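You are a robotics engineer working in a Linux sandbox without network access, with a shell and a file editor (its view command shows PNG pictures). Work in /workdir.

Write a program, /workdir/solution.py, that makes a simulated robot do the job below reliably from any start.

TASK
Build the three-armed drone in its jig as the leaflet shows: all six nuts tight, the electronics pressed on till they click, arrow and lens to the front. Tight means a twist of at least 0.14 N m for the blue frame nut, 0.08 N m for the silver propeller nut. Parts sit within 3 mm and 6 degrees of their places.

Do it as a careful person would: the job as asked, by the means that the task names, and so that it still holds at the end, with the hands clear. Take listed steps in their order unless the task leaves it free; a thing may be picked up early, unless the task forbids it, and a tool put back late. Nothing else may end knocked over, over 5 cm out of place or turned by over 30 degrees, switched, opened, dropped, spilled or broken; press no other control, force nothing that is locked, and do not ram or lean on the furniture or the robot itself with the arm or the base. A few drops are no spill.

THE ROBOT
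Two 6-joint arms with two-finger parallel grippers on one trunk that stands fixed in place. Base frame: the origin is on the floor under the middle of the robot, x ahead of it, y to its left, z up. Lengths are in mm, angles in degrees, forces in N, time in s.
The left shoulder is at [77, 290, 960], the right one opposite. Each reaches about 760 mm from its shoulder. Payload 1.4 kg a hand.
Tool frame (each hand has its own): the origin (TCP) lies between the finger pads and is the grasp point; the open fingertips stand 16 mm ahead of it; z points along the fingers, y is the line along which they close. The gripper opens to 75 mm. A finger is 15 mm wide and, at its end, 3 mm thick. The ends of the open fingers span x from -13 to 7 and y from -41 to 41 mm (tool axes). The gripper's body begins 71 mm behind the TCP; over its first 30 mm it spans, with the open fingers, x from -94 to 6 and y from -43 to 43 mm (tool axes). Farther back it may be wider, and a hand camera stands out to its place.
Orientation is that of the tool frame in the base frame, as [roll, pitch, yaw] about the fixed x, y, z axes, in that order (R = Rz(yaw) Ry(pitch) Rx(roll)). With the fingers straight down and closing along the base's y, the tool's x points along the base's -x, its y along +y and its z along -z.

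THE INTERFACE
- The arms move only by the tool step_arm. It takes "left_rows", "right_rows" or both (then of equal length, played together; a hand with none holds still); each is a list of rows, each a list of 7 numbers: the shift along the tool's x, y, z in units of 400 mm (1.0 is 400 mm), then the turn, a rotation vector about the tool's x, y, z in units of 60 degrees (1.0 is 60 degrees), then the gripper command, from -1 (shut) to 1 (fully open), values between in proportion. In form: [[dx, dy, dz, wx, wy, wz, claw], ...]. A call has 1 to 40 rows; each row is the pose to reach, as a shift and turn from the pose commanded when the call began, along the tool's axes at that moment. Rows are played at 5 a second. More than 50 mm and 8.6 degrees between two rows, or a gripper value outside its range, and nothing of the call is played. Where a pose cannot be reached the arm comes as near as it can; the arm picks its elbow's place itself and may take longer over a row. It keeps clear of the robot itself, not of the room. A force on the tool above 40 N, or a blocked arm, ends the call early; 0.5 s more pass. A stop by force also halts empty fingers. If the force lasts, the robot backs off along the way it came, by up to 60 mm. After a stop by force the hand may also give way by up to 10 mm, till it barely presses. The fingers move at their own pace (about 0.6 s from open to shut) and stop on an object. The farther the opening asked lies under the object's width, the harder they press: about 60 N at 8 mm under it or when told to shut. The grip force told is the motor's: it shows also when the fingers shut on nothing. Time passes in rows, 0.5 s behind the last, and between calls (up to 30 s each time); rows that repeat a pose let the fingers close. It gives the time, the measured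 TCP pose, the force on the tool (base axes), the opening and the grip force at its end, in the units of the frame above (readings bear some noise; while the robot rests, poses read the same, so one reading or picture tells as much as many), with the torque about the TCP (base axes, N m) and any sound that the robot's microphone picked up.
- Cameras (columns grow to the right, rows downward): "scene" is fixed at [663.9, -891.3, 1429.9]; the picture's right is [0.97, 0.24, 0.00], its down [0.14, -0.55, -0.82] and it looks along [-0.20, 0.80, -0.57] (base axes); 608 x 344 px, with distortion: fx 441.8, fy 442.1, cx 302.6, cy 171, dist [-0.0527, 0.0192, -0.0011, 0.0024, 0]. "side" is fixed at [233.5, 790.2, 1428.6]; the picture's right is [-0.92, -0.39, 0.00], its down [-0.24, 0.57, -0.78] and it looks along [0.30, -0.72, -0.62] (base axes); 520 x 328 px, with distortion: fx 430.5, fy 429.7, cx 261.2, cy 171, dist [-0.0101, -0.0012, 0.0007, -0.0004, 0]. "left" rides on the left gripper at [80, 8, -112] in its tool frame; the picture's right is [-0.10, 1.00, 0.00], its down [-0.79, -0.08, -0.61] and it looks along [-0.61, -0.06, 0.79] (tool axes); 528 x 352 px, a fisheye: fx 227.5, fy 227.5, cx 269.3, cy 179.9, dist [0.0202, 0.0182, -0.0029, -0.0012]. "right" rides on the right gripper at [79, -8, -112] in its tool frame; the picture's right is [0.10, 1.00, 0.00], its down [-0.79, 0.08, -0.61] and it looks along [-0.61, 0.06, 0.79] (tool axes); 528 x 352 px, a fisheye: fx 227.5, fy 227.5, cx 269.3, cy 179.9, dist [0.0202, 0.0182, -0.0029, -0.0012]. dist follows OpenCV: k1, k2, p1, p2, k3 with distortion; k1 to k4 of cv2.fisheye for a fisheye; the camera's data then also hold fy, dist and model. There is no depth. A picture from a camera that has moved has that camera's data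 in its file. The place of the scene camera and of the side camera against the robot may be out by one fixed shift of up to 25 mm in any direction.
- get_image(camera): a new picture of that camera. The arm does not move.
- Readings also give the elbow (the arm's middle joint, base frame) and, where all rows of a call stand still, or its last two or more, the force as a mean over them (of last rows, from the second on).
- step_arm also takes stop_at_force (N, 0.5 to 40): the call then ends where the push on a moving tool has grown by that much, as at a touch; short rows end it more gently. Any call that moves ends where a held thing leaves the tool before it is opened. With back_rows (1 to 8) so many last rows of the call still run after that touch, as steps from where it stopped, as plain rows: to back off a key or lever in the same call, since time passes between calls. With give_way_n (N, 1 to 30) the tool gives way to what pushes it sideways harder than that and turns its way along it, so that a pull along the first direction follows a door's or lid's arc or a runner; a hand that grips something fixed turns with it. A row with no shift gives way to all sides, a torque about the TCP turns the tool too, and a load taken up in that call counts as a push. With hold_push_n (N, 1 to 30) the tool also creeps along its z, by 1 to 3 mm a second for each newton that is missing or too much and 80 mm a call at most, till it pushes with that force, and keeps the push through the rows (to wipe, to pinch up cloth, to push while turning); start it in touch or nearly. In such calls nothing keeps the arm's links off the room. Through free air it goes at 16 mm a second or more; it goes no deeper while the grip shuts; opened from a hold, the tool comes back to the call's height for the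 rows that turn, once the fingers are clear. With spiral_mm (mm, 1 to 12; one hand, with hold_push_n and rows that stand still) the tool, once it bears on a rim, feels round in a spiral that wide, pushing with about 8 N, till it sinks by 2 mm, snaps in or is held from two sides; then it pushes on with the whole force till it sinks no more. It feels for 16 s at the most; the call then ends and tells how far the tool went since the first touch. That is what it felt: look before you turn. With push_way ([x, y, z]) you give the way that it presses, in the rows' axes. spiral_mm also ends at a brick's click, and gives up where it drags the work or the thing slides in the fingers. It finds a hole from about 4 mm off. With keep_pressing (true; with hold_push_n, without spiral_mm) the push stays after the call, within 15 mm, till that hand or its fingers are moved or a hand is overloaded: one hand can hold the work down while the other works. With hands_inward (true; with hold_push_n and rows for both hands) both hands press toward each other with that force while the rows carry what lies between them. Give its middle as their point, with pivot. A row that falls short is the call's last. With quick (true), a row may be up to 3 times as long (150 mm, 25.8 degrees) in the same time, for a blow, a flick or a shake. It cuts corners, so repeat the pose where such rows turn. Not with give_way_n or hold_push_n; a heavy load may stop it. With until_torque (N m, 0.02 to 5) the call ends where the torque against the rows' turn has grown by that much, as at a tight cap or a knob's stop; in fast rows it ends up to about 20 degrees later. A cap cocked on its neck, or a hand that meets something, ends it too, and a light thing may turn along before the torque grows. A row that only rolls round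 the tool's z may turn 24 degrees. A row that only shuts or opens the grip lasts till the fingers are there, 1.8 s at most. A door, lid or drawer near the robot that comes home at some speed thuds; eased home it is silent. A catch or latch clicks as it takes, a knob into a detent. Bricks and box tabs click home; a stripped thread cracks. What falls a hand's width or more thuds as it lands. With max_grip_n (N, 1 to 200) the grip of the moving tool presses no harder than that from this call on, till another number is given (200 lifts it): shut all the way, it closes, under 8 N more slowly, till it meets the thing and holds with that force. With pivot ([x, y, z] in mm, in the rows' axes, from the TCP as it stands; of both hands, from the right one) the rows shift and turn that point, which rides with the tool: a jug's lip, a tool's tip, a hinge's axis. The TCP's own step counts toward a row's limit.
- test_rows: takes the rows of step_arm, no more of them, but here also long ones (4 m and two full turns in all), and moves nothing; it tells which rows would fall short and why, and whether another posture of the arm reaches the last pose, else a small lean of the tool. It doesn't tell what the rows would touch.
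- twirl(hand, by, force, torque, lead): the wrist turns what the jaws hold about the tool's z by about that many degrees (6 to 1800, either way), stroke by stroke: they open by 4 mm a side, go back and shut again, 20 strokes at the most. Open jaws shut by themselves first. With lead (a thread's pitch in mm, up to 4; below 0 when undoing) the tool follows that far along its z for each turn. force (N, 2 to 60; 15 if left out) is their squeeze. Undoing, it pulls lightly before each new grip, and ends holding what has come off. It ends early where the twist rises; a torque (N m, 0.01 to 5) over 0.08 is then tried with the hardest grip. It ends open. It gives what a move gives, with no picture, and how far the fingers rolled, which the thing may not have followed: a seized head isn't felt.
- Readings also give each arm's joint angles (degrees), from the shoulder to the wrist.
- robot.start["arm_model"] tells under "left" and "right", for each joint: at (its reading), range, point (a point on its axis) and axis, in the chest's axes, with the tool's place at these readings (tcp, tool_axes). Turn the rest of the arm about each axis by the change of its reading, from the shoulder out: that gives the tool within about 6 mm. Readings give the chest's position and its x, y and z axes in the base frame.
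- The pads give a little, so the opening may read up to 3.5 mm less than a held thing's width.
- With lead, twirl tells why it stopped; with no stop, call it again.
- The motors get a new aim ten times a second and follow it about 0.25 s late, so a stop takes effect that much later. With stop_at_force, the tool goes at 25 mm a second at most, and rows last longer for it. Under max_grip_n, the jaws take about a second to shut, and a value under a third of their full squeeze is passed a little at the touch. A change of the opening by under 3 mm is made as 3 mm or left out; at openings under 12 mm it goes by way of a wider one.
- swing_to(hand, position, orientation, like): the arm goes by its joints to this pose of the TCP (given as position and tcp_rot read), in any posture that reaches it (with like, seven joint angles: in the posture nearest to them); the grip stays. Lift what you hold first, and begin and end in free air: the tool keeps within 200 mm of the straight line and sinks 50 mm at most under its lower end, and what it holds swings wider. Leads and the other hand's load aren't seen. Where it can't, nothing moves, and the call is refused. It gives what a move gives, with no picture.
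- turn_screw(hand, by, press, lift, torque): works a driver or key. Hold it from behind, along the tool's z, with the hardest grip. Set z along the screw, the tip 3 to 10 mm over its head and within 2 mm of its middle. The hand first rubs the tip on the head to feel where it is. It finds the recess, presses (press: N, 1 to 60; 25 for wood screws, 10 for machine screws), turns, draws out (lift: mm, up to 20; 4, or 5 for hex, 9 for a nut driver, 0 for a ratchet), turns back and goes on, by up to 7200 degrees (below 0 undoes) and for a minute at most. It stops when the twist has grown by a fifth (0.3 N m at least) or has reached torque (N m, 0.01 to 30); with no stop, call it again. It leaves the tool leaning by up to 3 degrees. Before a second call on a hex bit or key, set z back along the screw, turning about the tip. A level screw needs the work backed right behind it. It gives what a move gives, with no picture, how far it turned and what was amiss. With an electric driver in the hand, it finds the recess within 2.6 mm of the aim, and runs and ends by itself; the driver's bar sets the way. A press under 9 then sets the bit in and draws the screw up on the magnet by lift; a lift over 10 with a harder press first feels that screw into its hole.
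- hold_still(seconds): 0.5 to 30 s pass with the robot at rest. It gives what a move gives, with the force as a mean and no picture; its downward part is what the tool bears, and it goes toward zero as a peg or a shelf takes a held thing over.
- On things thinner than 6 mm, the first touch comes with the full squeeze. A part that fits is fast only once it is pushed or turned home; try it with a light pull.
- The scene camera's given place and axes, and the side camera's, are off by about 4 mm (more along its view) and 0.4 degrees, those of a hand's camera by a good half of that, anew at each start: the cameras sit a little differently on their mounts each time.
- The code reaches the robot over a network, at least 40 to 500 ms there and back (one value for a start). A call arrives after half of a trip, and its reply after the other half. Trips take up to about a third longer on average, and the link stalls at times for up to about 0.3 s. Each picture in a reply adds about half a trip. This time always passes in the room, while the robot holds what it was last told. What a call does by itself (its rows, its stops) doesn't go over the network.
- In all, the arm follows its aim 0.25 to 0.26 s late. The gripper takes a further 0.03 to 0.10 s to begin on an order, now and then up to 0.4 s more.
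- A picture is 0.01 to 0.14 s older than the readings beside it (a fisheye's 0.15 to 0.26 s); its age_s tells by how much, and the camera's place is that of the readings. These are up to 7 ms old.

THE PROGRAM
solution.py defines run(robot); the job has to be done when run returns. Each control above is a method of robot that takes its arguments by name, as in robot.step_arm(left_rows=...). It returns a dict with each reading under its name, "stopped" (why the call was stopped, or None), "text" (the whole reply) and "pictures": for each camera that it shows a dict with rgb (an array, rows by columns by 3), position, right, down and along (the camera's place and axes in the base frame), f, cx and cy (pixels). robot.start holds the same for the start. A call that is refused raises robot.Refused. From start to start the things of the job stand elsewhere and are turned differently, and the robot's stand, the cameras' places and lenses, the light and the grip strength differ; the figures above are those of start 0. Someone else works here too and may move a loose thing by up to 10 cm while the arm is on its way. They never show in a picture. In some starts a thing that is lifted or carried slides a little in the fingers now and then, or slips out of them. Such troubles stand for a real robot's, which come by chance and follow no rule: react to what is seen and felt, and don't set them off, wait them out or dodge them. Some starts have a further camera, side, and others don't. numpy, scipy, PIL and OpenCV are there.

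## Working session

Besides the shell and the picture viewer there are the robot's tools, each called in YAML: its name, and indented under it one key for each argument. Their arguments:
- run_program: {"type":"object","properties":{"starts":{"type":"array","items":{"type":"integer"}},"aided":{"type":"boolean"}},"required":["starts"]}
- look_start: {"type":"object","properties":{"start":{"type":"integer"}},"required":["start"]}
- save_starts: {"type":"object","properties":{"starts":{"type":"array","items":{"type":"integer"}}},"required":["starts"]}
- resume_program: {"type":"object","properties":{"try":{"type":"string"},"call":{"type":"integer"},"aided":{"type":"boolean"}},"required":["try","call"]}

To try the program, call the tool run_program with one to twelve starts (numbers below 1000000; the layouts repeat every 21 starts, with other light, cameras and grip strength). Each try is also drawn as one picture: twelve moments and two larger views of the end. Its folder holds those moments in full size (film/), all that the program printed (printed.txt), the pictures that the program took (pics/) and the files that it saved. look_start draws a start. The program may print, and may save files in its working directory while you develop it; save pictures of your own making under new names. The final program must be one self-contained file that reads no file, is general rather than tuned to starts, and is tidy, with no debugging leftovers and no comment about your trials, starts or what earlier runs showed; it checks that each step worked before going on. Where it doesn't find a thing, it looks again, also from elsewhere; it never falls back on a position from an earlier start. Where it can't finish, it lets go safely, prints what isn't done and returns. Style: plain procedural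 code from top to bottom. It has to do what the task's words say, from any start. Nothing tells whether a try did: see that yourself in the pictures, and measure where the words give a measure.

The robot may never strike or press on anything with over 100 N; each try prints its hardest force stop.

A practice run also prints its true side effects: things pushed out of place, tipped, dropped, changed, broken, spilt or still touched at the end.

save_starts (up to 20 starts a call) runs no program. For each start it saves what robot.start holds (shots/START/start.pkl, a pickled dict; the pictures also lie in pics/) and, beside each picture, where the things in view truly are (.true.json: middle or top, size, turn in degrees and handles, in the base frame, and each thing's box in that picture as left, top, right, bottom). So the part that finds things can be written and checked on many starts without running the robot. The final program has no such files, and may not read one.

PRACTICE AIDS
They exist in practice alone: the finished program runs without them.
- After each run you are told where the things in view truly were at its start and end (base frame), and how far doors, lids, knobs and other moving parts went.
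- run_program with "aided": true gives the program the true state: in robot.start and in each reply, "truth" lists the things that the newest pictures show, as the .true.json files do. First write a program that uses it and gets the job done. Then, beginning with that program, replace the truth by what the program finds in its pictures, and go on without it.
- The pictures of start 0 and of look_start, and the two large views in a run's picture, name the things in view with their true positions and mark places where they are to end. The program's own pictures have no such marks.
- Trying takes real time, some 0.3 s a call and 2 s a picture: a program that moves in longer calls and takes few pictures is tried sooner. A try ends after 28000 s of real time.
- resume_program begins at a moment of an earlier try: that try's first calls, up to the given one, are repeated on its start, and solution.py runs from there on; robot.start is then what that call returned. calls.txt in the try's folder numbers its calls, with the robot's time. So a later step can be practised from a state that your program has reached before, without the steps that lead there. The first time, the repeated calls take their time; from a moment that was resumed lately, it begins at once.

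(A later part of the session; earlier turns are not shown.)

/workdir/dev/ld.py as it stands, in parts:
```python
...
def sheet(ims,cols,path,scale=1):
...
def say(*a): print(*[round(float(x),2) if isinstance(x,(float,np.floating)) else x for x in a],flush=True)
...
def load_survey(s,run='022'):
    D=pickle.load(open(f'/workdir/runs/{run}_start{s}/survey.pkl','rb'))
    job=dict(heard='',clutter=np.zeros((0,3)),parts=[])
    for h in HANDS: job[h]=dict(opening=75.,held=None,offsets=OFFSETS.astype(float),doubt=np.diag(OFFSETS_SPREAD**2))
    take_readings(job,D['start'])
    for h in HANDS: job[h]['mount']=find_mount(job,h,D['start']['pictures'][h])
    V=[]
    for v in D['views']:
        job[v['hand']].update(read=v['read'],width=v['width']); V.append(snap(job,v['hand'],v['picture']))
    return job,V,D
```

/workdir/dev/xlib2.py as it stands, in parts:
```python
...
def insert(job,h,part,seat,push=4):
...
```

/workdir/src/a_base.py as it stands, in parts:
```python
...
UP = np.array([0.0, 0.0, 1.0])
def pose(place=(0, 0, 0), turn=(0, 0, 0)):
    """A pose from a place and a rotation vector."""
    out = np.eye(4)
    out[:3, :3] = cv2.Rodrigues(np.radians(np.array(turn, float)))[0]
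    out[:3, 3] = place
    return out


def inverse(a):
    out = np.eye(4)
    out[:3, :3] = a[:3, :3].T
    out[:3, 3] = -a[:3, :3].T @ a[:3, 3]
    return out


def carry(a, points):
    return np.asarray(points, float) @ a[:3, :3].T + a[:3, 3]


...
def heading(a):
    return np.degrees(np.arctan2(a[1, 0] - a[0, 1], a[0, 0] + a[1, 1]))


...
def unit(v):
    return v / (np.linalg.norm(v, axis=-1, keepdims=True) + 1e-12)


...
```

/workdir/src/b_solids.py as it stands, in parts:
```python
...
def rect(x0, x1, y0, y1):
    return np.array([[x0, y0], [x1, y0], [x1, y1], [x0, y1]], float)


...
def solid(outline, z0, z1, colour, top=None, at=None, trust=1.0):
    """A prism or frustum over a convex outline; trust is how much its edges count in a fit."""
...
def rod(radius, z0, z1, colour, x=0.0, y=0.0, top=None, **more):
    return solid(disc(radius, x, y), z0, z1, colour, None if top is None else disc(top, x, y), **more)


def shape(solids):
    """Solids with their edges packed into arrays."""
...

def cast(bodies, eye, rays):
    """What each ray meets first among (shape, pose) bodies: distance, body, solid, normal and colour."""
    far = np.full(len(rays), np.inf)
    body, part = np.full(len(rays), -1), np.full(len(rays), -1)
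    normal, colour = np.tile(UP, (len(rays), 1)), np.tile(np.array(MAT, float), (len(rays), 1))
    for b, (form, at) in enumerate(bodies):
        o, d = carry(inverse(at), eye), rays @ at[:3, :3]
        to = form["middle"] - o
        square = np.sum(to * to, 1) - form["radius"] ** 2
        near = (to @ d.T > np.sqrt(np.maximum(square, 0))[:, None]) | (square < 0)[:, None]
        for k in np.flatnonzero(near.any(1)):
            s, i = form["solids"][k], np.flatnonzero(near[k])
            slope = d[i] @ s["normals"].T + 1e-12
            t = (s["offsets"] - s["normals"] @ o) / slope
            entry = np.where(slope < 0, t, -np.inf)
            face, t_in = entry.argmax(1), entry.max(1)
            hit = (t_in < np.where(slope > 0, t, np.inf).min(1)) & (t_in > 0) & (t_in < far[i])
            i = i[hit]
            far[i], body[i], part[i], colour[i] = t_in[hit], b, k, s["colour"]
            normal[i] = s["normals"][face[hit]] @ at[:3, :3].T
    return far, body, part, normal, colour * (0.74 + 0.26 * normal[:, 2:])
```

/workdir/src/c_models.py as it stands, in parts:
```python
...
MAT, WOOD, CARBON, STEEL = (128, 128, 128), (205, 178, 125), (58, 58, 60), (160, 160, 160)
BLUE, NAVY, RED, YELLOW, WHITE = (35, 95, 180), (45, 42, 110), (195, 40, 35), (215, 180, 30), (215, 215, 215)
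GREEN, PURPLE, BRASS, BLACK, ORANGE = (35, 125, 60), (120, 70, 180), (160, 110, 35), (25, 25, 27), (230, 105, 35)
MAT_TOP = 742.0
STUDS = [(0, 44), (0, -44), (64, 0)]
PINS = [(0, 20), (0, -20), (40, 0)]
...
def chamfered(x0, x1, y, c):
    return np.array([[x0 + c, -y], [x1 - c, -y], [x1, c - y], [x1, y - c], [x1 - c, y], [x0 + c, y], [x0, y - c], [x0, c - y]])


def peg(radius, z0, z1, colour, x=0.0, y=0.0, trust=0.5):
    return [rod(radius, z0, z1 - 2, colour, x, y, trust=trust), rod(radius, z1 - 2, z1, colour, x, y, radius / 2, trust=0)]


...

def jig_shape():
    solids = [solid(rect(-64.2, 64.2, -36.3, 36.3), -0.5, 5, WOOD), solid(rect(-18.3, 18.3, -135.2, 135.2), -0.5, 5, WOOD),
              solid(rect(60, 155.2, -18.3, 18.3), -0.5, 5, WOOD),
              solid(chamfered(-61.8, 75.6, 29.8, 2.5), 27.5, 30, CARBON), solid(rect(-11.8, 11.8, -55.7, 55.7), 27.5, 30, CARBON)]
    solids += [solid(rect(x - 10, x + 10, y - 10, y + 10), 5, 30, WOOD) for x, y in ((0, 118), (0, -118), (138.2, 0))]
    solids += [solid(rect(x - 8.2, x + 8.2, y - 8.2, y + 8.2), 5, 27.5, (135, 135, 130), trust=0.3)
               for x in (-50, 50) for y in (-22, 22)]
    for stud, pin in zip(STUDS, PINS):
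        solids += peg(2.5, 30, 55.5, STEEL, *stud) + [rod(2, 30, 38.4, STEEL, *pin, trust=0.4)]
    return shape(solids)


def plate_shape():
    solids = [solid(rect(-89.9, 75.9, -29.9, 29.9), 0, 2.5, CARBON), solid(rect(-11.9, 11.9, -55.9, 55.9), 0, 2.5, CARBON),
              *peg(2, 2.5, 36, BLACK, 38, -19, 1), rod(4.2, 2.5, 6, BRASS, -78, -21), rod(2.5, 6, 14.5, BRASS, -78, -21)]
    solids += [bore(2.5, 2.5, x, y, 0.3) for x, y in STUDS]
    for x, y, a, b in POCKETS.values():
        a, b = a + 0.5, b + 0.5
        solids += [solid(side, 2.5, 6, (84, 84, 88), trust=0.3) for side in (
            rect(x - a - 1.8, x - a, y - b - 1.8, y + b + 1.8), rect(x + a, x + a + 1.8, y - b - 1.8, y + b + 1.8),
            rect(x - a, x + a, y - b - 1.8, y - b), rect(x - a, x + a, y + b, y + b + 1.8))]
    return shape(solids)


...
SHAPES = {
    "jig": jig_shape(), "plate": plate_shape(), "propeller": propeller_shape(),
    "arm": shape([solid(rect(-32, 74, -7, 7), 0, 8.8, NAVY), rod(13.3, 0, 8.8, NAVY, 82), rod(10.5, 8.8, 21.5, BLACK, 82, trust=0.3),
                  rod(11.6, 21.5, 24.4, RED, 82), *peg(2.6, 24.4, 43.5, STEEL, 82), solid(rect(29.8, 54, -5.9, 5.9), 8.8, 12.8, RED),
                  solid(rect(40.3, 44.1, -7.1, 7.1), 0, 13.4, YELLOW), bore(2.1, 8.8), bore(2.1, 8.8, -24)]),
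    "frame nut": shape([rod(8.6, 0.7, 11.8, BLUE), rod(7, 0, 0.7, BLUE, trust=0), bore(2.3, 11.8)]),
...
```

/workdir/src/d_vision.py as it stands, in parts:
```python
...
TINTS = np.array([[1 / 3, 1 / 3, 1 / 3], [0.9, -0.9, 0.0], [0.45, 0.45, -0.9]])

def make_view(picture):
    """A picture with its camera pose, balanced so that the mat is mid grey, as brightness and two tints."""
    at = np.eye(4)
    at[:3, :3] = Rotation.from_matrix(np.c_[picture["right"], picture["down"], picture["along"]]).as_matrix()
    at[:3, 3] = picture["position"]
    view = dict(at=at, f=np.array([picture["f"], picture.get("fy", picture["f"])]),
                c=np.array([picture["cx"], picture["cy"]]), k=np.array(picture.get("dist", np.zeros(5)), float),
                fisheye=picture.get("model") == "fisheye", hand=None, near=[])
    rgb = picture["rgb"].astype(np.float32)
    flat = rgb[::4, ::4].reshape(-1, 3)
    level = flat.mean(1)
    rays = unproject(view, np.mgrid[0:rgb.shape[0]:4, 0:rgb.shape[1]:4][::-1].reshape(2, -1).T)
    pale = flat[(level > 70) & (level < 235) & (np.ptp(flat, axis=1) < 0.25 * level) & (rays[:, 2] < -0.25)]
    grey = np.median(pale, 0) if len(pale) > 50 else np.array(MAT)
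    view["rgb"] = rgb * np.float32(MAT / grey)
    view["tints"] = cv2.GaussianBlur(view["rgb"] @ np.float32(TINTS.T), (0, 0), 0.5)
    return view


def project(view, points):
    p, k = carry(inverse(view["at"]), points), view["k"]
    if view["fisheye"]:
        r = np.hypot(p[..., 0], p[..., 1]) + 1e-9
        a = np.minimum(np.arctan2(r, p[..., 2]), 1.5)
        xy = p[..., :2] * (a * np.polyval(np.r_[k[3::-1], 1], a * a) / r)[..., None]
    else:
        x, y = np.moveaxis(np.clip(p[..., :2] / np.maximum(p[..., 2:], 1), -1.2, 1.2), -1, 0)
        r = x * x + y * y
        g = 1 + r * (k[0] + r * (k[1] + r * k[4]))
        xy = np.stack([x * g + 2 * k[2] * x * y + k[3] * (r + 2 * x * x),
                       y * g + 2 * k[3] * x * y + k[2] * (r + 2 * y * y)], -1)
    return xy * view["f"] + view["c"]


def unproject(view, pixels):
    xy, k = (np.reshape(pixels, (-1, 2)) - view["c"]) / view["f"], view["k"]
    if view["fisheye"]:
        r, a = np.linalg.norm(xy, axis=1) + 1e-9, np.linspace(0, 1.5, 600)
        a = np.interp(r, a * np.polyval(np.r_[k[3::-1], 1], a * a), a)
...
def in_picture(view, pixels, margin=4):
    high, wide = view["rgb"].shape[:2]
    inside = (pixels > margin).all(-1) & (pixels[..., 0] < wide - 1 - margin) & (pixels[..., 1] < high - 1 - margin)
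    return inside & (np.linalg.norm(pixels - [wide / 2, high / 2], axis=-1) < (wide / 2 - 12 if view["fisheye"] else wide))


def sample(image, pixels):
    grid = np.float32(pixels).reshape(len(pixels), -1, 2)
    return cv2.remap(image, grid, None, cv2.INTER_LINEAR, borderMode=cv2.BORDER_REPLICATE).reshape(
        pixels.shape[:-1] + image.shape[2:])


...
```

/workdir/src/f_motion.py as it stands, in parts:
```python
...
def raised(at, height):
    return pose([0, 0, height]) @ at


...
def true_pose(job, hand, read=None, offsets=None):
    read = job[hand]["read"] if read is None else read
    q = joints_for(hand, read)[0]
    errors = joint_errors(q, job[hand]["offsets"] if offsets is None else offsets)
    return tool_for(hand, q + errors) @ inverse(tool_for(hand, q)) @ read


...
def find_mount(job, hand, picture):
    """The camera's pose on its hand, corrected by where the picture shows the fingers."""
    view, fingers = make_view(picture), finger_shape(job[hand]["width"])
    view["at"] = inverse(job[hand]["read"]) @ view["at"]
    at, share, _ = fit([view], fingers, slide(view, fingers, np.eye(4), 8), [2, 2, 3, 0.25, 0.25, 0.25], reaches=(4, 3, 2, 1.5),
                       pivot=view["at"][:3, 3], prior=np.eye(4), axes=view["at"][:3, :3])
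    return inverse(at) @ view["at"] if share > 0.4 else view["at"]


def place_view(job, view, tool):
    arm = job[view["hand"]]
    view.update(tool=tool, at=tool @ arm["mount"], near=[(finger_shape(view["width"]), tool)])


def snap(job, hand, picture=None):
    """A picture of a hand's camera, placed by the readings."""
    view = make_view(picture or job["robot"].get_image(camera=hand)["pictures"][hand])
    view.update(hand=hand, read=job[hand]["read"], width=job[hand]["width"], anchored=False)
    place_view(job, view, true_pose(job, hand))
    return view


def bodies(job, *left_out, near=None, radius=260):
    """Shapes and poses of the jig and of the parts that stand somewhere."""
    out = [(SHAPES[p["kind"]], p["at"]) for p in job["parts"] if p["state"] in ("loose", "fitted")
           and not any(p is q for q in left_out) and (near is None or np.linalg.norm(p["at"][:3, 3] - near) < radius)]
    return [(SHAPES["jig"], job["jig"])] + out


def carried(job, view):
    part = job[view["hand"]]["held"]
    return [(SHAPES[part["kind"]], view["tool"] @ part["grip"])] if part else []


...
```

View /tmp/a.png

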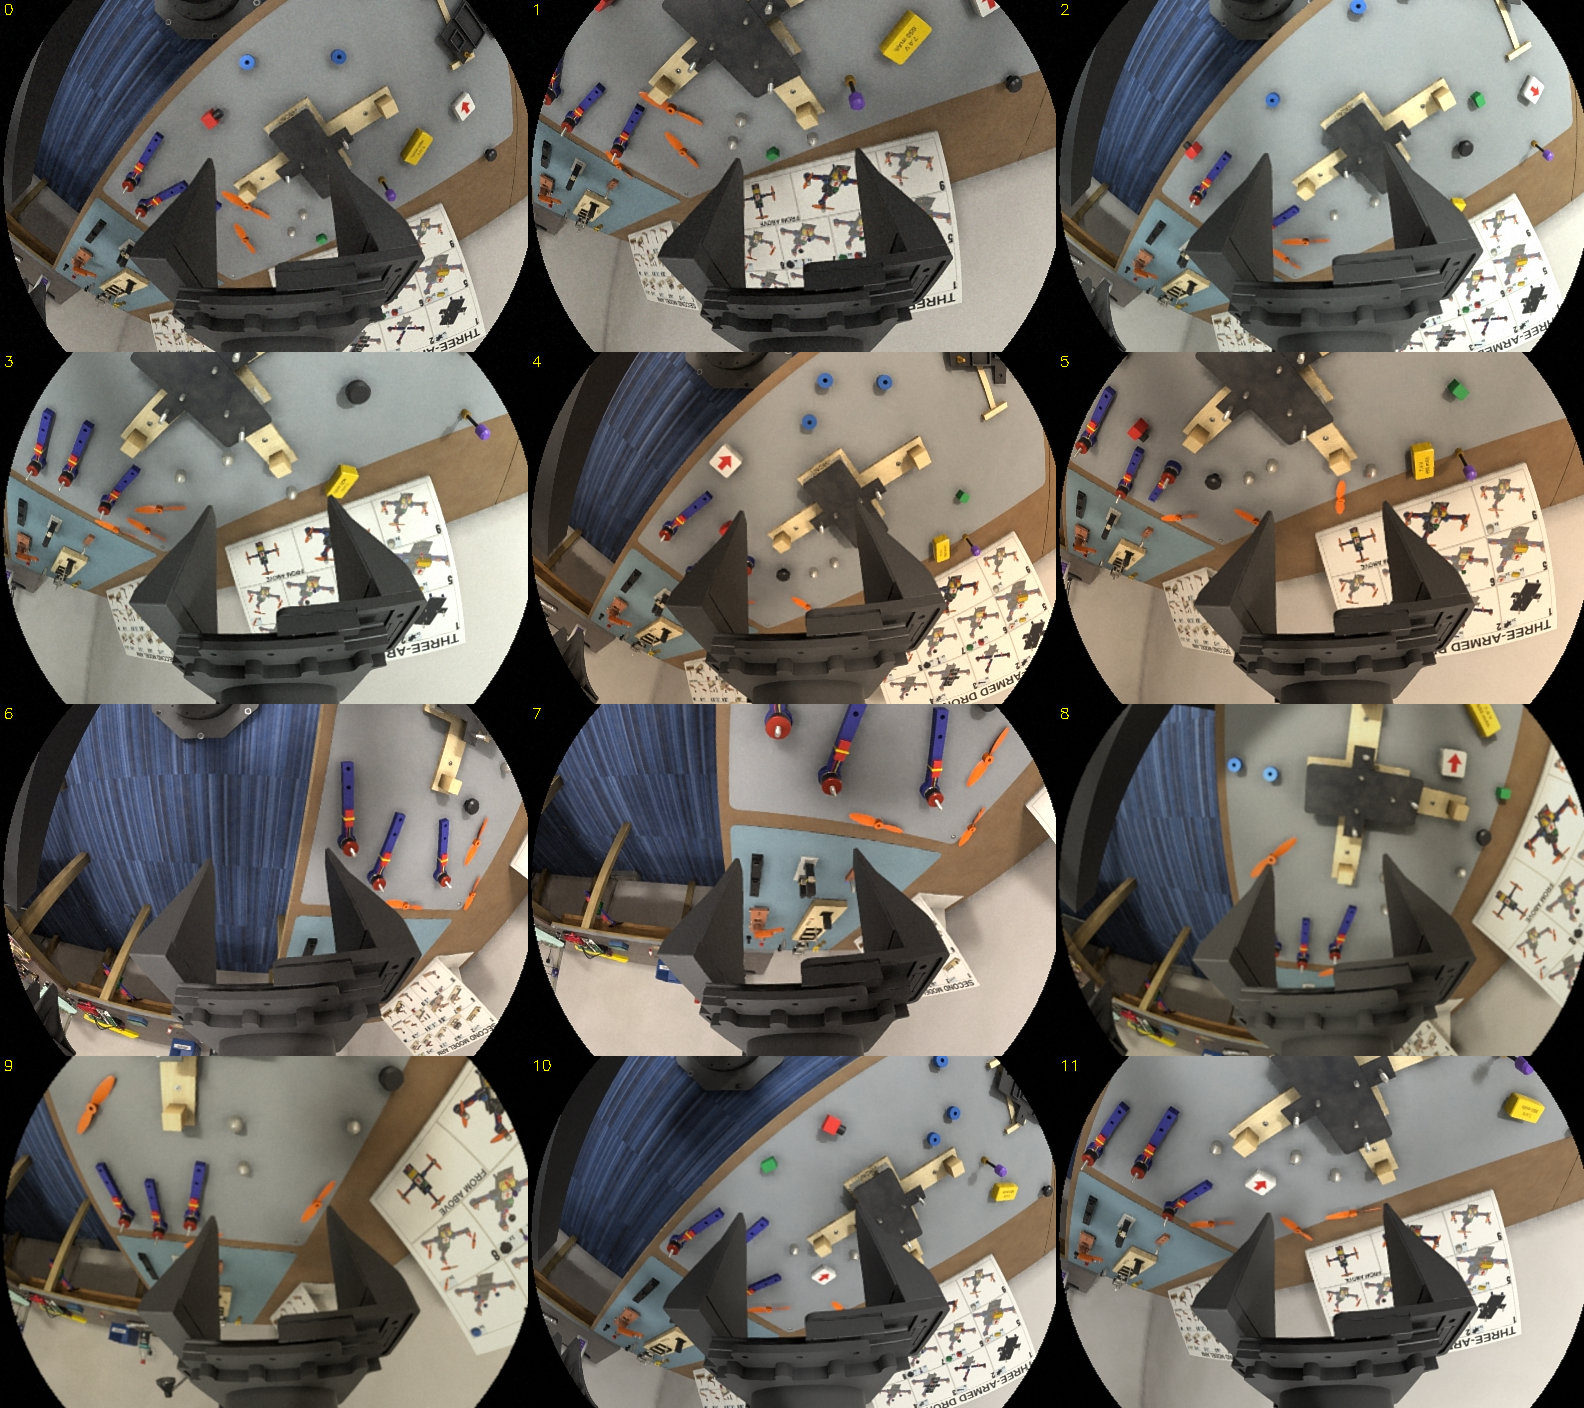

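```bash
cd /workdir; python3 - <<'E'
import re
p='src/c_models.py'; s=open(p).read()
old=s[s.index('def jig_shape():'):s.index('def plate_shape():')]
new='''def jig_shape():
    solids = [solid(rect(-64.2, 64.2, -36.3, 36.3), -0.5, 5, WOOD), solid(rect(-18.3, 18.3, -135.2, 135.2), -0.5, 5, WOOD),
              solid(rect(60, 155.2, -18.3, 18.3), -0.5, 5, WOOD)]
    solids += [solid(rect(x - 10, x + 10, y - 10, y + 10), 5, 30, WOOD) for x, y in ((0, 118), (0, -118), (138.2, 0))]
    solids += [solid(rect(x - 8.2, x + 8.2, y - 8.2, y + 8.2), 5, 27.5, (135, 135, 130), trust=0.3)
               for x in (-50, 50) for y in (-22, 22)]
    return shape(solids)


def lower_plate_shape():
    solids = [solid(chamfered(-61.8, 75.6, 29.8, 2.5), 27.5, 30, CARBON), solid(rect(-11.8, 11.8, -55.7, 55.7), 27.5, 30, CARBON)]
    for stud, pin in zip(STUDS, PINS):
        solids += peg(2.5, 30, 55.5, STEEL, *stud) + [rod(2, 30, 38.4, STEEL, *pin, trust=0.4)]
    return shape(solids)


'''
s=s.replace(old,new).replace('"jig": jig_shape(), "plate"','"jig": jig_shape(), "lower plate": lower_plate_shape(), "plate"')
open(p,'w').write(s)

p='src/b_solids.py'; s=open(p).read()
s=s.replace('''def cast(bodies, eye, rays):''','''def merged(bodies):
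    """One shape, in base axes, of (shape, pose) bodies."""
    solids = []
    for form, at in bodies:
        for s in form["solids"]:
            normals = s["normals"] @ at[:3, :3].T
            solids.append(dict(s, v=carry(at, s["v"]), middle=carry(at, s["middle"]), normals=normals,
                               offsets=s["offsets"] + normals @ at[:3, 3]))
    return shape(solids)


def cast(bodies, eye, rays):''')
open(p,'w').write(s)
E
cat > /tmp/j.py <<'E'
exec(open('/workdir/dev/ld.py').read())
import time
JIG=merged([(SHAPES['jig'],np.eye(4)),(SHAPES['lower plate'],np.eye(4))])
def wood(v):
    r,g,b=cv2.split(v['rgb']); l=(r+g+b)/3
    return ((l>135)&((r-b)>0.25*l)&((r-b)<0.8*l)&((r-g)<0.55*(r-b))).astype(np.float32)
ims=[]
for s in (0,1,2,4,5,8,9,13,16,17,18,19):
    job,V,D=load_survey(s)
    sc=make_view(D['start']['pictures']['scene'])
    g=np.stack(np.meshgrid(np.arange(100,800,3.),np.arange(-400,600,3.),[748.],indexing='ij'),-1)[:,:,0]
    px=project(sc,g)
    ims.append(sample(sc['rgb'],px))
sheet(ims,4,'/tmp/a.png')
E
python3 /tmp/j.py
```

```text
(no output)
```

View /tmp/a.png

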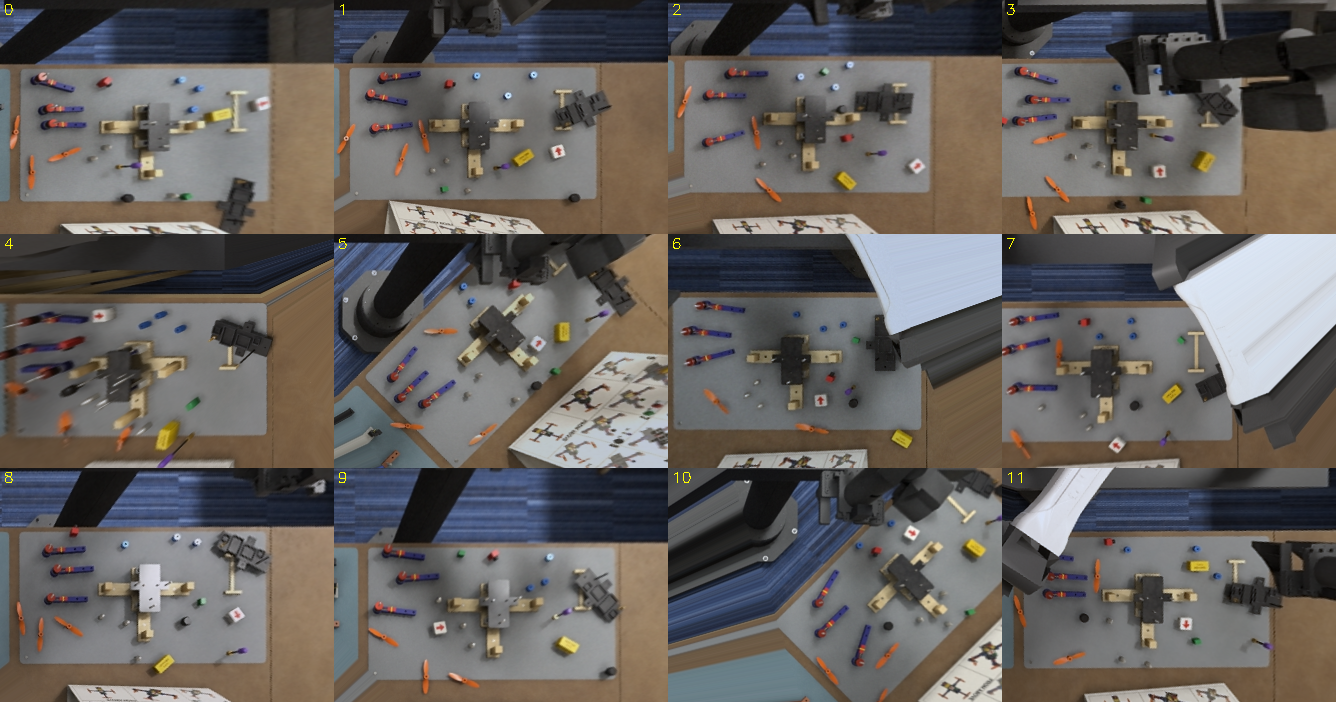

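```bash
cd /workdir; python3 - <<'E'
p='src/d_vision.py'; s=open(p).read()
old=s[s.index('def make_view(picture):'):s.index('def project(view, points):')]
new='''def make_view(picture):
    """A picture with its camera's pose and lens."""
    at = np.eye(4)
    at[:3, :3] = Rotation.from_matrix(np.c_[picture["right"], picture["down"], picture["along"]]).as_matrix()
    at[:3, 3] = picture["position"]
    return dict(at=at, f=np.array([picture["f"], picture.get("fy", picture["f"])]), c=np.array([picture["cx"], picture["cy"]]),
                k=np.array(picture.get("dist", np.zeros(5)), float), fisheye=picture.get("model") == "fisheye",
                raw=picture["rgb"], hand=None, near=[])


def pixel_grid(view, stride):
    high, wide = view["raw"].shape[:2]
    return np.moveaxis(np.mgrid[0:high:stride, 0:wide:stride][::-1], 0, -1)


def on_level(view, pixels, height):
    """Where the rays through pixels meet a level plane; far off for those that point up."""
    eye, rays = view["at"][:3, 3], unproject(view, pixels)
    return eye + rays * ((height - eye[2]) / np.minimum(rays[:, 2], -0.01))[:, None]


def balance(view, jig=None, known=()):
    """Scales a view's colours so that the mat is mid grey, and splits them into brightness and two tints."""
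    pixels = pixel_grid(view, 7).reshape(-1, 2)
    colours, places = view["raw"][pixels[:, 1], pixels[:, 0]].astype(float), on_level(view, pixels, MAT_TOP)
    level = colours.mean(1)
    pale = (level > 60) & (level < 240) & (np.ptp(colours, axis=1) < 0.28 * level)
    pale &= cast([*view["near"], *known], view["at"][:3, 3], unproject(view, pixels))[1] < 0
    choices = [np.linalg.norm(places[:, :2] - [450, 0], axis=1) < reach for reach in (280, 600, 1e6)]
    if jig is not None:
        choices.insert(0, (np.abs(carry(inverse(jig), places)[:, :2] - MAT_MIDDLE) < MAT_HALF - 12).all(1))
    grey = next((np.median(colours[pale & c], 0) for c in choices if (pale & c).sum() > 25), np.array(MAT))
    view["rgb"] = view["raw"] * np.float32(MAT / grey)
    view["tints"] = cv2.GaussianBlur(view["rgb"] @ np.float32(TINTS.T), (0, 0), 0.5)
    return view


'''
s=s.replace(old,new).replace('high, wide = view["rgb"].shape[:2]','high, wide = view["raw"].shape[:2]')
open(p,'w').write(s)
p='src/c_models.py'; s=open(p).read()
s=s.replace('MAT_TOP = 742.0\n','MAT_TOP, MAT_MIDDLE, MAT_HALF = 742.0, np.array([21.5, 7]), np.array([197.5, 367])\n')
open(p,'w').write(s)
p='src/f_motion.py'; s=open(p).read()
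s=s.replace('view, fingers = make_view(picture), finger_shape','view, fingers = balance(make_view(picture)), finger_shape')
s=s.replace('''    place_view(job, view, true_pose(job, hand))
    return view
''','''    place_view(job, view, true_pose(job, hand))
    return balance(view, job["jig"], bodies(job, near=view["tool"][:3, 3]) + carried(job, view))
''')
s=s.replace('''    out = [(SHAPES[p["kind"]], p["at"]) for p in job["parts"] if p["state"] in ("loose", "fitted")
           and not any(p is q for q in left_out) and (near is None or np.linalg.norm(p["at"][:3, 3] - near) < radius)]
    return [(SHAPES["jig"], job["jig"])] + out
''','''    return [(SHAPES[p["kind"]], p["at"]) for p in job["parts"] if p["state"] != "held"
            and not any(p is q for q in left_out) and (near is None or np.linalg.norm(p["at"][:3, 3] - near) < radius)]
''')
open(p,'w').write(s)
p='dev/ld.py'; s=open(p).read()
s=s.replace("job=dict(heard='',clutter=np.zeros((0,3)),parts=[])","job=dict(heard='',clutter=np.zeros((0,3)),parts=[],jig=None)")
open(p,'w').write(s)
E
cat > src/g_finding.py <<'E'

# ---------------------------------------------------------------- finding things by their colours

PALETTE = np.array([MAT, (95, 95, 95), (165, 165, 165), (135, 98, 68), (95, 125, 135), (45, 60, 95), WOOD, CARBON, BLACK, BLUE, NAVY,
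                    RED, YELLOW, WHITE, GREEN, PURPLE, BRASS, ORANGE], np.float32)
CELL = 2.0


def colour_names(colours):
    """For each colour, the number of the nearest one in the palette."""
    def features(c):
        tints = c @ np.float32(TINTS.T)
        level = tints[..., :1] + 20
        return np.concatenate([0.55 * np.log(level), tints[..., 1:] / level], -1)

    known = features(PALETTE)
    return np.argmin(np.sum(known * known, 1) - 2 * features(np.float32(colours)) @ known.T, -1)


def top_view(form, rest):
    """A shape in a resting pose as seen from above: each colour's number, its height and its cells."""
    size = int(np.linalg.norm(carry(rest, form["a"])[:, :2], axis=1).max() / CELL) + 5
    floor = np.pad(np.moveaxis(np.mgrid[-size:size + 1, -size:size + 1], 0, -1) * CELL, ((0, 0), (0, 0), (0, 1)))
    far, body, part = (m.reshape(floor.shape[:2]) for m in cast([(form, rest)], 1e5 * UP, unit(floor.reshape(-1, 3) - 1e5 * UP))[:3])
    names = np.where(body < 0, -1, colour_names(form["colour"])[part])
    return [(name, np.median(1e5 - far[names == name]), np.float32(names == name), np.float32(body >= 0))
            for name in np.unique(names) if name >= 6 and (names == name).sum() > 0.1 * (body >= 0).sum()]


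def colour_map(views, name, area, half):
    """How much the views show a colour at each cell of a level area around a pose."""
    cells = carry(area, np.pad(np.moveaxis(np.mgrid[-half[0]:half[0]:CELL, -half[1]:half[1]:CELL], 0, -1), ((0, 0), (0, 0), (0, 1))))
    total = weights = 1e-9
    for view in views:
        coarse = cells[::4, ::4]
        to, size = view["at"][:3, 3] - coarse, (4 * coarse.shape[1], 4 * coarse.shape[0])
        sharp = (to[..., 2] / np.linalg.norm(to, axis=-1) ** 3 * view["f"][0] ** 2) ** 2
        both = np.float32(np.dstack([project(view, coarse), sharp]))
        both = cv2.warpAffine(both, np.float32([[4, 0, 0], [0, 4, 0]]), size, borderMode=cv2.BORDER_REPLICATE)[:len(cells), :cells.shape[1]]
        weight = both[..., 2] * cv2.remap(view["free"], both[..., :2], None, cv2.INTER_LINEAR)
        total, weights = total + weight * sample(np.float32(view["names"] == name), both[..., :2]), weights + weight
    return np.float32(total / (weights + 1e-4))


def mark_free(view, known):
    """Marks the pixels that neither the hand nor a known thing covers."""
    pixels = pixel_grid(view, 2)
    free = (cast([*view["near"], *known], view["at"][:3, 3], unproject(view, pixels))[1] < 0).reshape(pixels.shape[:2])
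    free = cv2.erode(np.float32(free & in_picture(view, pixels, 0)), np.ones((3, 3)))
    view["free"] = cv2.resize(free, None, fx=2, fy=2, interpolation=cv2.INTER_NEAREST)
    if "names" not in view:
        view["names"] = colour_names(cv2.GaussianBlur(view["rgb"], (0, 0), 0.6))


def search(views, form, rest, area, half, yaws, count):
    """The poses in an area at which a shape's colours match the views best, with their scores."""
    layers = [(colour_map(views, name, raised(area, height), half), own, whole) for name, height, own, whole in top_view(form, rest)]
    best = turn = None
    for yaw in yaws:
        score = 0
        for seen, own, whole in layers:
            ring = cv2.dilate(whole, np.ones((9, 9))) - cv2.dilate(whole, np.ones((3, 3)))
            spin = cv2.getRotationMatrix2D((len(own) // 2,) * 2, float(yaw), 1)
            pattern = cv2.warpAffine(own / own.sum() - 0.7 * ring / ring.sum(), spin, own.shape)
            score = score + cv2.filter2D(seen, -1, pattern, borderType=cv2.BORDER_CONSTANT) / len(layers)
        best, turn = (score, np.full(score.shape, yaw)) if best is None else (np.maximum(score, best), np.where(score > best, yaw, turn))
    peaks = np.argwhere((best == cv2.dilate(best, np.ones((11, 11)))) & (best > 0.1))
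    peaks = sorted(map(tuple, peaks), key=lambda cell: -best[cell])[:count]
    return [(best[cell], area @ pose([*(np.array(cell) * CELL - half), 0], [0, 0, turn[cell]]) @ rest) for cell in peaks]
E
cat > /tmp/j.py <<'E'
exec(open('/workdir/dev/ld.py').read())
import time
JIG=merged([(SHAPES['jig'],np.eye(4)),(SHAPES['lower plate'],np.eye(4))])
print([(n,h,o.sum()) for n,h,o,w in top_view(JIG,np.eye(4))])
for s in (0,1,2,4,5,8,9,13,16,17,18,19):
    job,V,D=load_survey(s); t=time.process_time()
    for cam in ('scene','side'):
        if cam not in D['start']['pictures']: continue
        sc=balance(make_view(D['start']['pictures'][cam])); mark_free(sc,[])
        r=search([sc],JIG,np.eye(4),pose([450,50,743]),(350,450),range(0,360,8),2)
        say(s,cam,[(round(float(a),2),b[:2,3].round().tolist(),round(heading(b))) for a,b in r],time.process_time()-t)
    for k in (2,12):
        mark_free(V[k],[]); r=search([V[k]],JIG,np.eye(4),pose([450,50,743]),(350,450),range(0,360,8),2)
        say('   ',k,[(round(float(a),2),b[:2,3].round().tolist(),round(heading(b))) for a,b in r])
E
python3 /tmp/j.py
```

```text
[(np.int64(6), np.float64(4.967821514175739), np.float32(2878.0)), (np.int64(7), np.float64(29.992372189313755), np.float32(2228.0))]
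0 scene [(0.41, [240.0, 424.0], 96), (0.41, [728.0, 260.0], 160)] 0.86
0 side [(0.71, [492.0, 14.0], 0), (0.41, [136.0, 228.0], 88)] 1.72
    2 [(0.54, [460.0, 22.0], -176), (0.3, [624.0, 256.0], 168)]
    12 [(0.62, [468.0, 24.0], 0), (0.45, [200.0, 454.0], 16)]
1 scene [(0.43, [474.0, 20.0], 0), (0.4, [490.0, 4.0], 8)] 0.87
1 side [(0.6, [480.0, 10.0], 0), (0.38, [130.0, -286.0], -88)] 1.72
    2 [(0.54, [474.0, 14.0], 176), (0.24, [410.0, -8.0], 48)]
    12 [(0.62, [464.0, 14.0], 0), (0.44, [232.0, 424.0], 112)]
2 scene [(0.42, [454.0, 20.0], 0), (0.39, [488.0, 0.0], 104)] 0.83
2 side [(0.73, [472.0, 14.0], 0), (0.45, [416.0, 248.0], 88)] 1.66
    2 [(0.53, [470.0, 20.0], 0), (0.29, [420.0, 224.0], -96)]
    12 [(0.58, [474.0, 28.0], -8), (0.15, [302.0, 470.0], -80)]
4 scene [(0.64, [466.0, -52.0], 0), (0.44, [450.0, 386.0], 56)] 0.82
4 side [(0.68, [466.0, -70.0], 0), (0.19, [298.0, 344.0], 0)] 1.64
    2 [(0.73, [480.0, -88.0], 0), (0.38, [410.0, 180.0], -136)]
    12 [(0.65, [462.0, -88.0], 0), (0.43, [250.0, 426.0], -56)]
5 scene [(0.6, [488.0, 14.0], 0), (0.41, [150.0, 234.0], 112)] 0.82
5 side [(0.39, [218.0, 478.0], 0), (0.27, [286.0, 478.0], 0)] 1.65
    2 [(0.54, [476.0, 20.0], 0), (0.1, [484.0, -158.0], 8)]
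    12 [(0.65, [466.0, 20.0], 0), (0.45, [216.0, 450.0], 16)]
8 scene [(0.53, [388.0, 76.0], 48), (0.39, [280.0, 402.0], 40)] 0.82
8 side [(0.38, [758.0, 280.0], 96), (0.32, [282.0, 384.0], 40)] 1.63
    2 [(0.59, [398.0, 50.0], 48), (0.11, [206.0, -360.0], -40)]
    12 [(0.54, [402.0, 76.0], 48), (0.38, [276.0, 430.0], 40)]
9 scene [(0.55, [468.0, -18.0], 0), (0.35, [126.0, -154.0], 88)] 0.85
9 side [(0.6, [474.0, -10.0], 0), (0.42, [448.0, 214.0], -168)] 1.69
    2 [(0.74, [476.0, -40.0], 0), (0.38, [428.0, 204.0], 0)]
    12 [(0.54, [464.0, -46.0], 0), (0.45, [236.0, 408.0], -48)]
13 scene [(0.68, [500.0, -88.0], 0), (0.41, [144.0, -292.0], 56)] 0.86
13 side [(0.58, [480.0, -68.0], 0), (0.32, [146.0, -138.0], -144)] 1.71
    2 [(0.67, [470.0, -80.0], 0), (0.3, [498.0, 244.0], -64)]
    12 [(0.68, [462.0, -70.0], 0), (0.42, [178.0, 454.0], 16)]
16 scene [(0.21, [520.0, -16.0], 128), (0.2, [488.0, -26.0], 32)] 0.81
16 side [(0.68, [472.0, 14.0], 0), (0.47, [360.0, 330.0], 64)] 1.64
    2 [(0.56, [476.0, 14.0], 0)]
    12 [(0.7, [470.0, 34.0], 0), (0.46, [202.0, 464.0], 8)]
17 scene [(0.22, [548.0, 480.0], -88), (0.21, [558.0, 48.0], 112)] 0.81
17 side [(0.78, [524.0, 70.0], 0), (0.46, [494.0, 380.0], 48)] 1.6
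    2 [(0.57, [520.0, 68.0], 0), (0.11, [340.0, -346.0], -32)]
    12 [(0.6, [516.0, 88.0], 0), (0.46, [230.0, 450.0], 16)]
18 scene [(0.62, [430.0, 302.0], 48), (0.32, [218.0, 322.0], 88)] 0.77
18 side [(0.3, [458.0, -84.0], 8), (0.3, [476.0, -76.0], -160)] 1.54
    2 [(0.13, [308.0, -12.0], 136), (0.12, [536.0, 208.0], 48)]
    12 [(0.25, [130.0, 350.0], 88), (0.19, [130.0, 424.0], 88)]
19 scene [(0.66, [480.0, 36.0], 0), (0.36, [476.0, 342.0], -96)] 0.77
19 side [(0.7, [494.0, 12.0], 0), (0.45, [482.0, 358.0], 80)] 1.57
    2 [(0.56, [474.0, 38.0], 0), (0.11, [484.0, 232.0], 176)]
    12 [(0.65, [470.0, 22.0], 0), (0.47, [226.0, 450.0], -16)]
```

```bash
cd /workdir; cat > /tmp/v.py <<'E'
exec(open('/workdir/dev/ld.py').read())
ims=[]
for s,ks in ((0,('scene',1)),(16,('scene',13)),(17,('scene',3))):
    job,V,D=load_survey(s)
    for k in ks:
        v=V[k] if k!='scene' else balance(make_view(D['start']['pictures'][k]))
        mark_free(v,[]); P=PALETTE.copy(); P[1]=P[2]=P[0]
        ims+=[v['rgb'][:,:528],P[v['names']][:,:528]]
sheet(ims,4,'/tmp/a.png',0.8)
E
python3 /tmp/v.py
```

```text
(no output)
```

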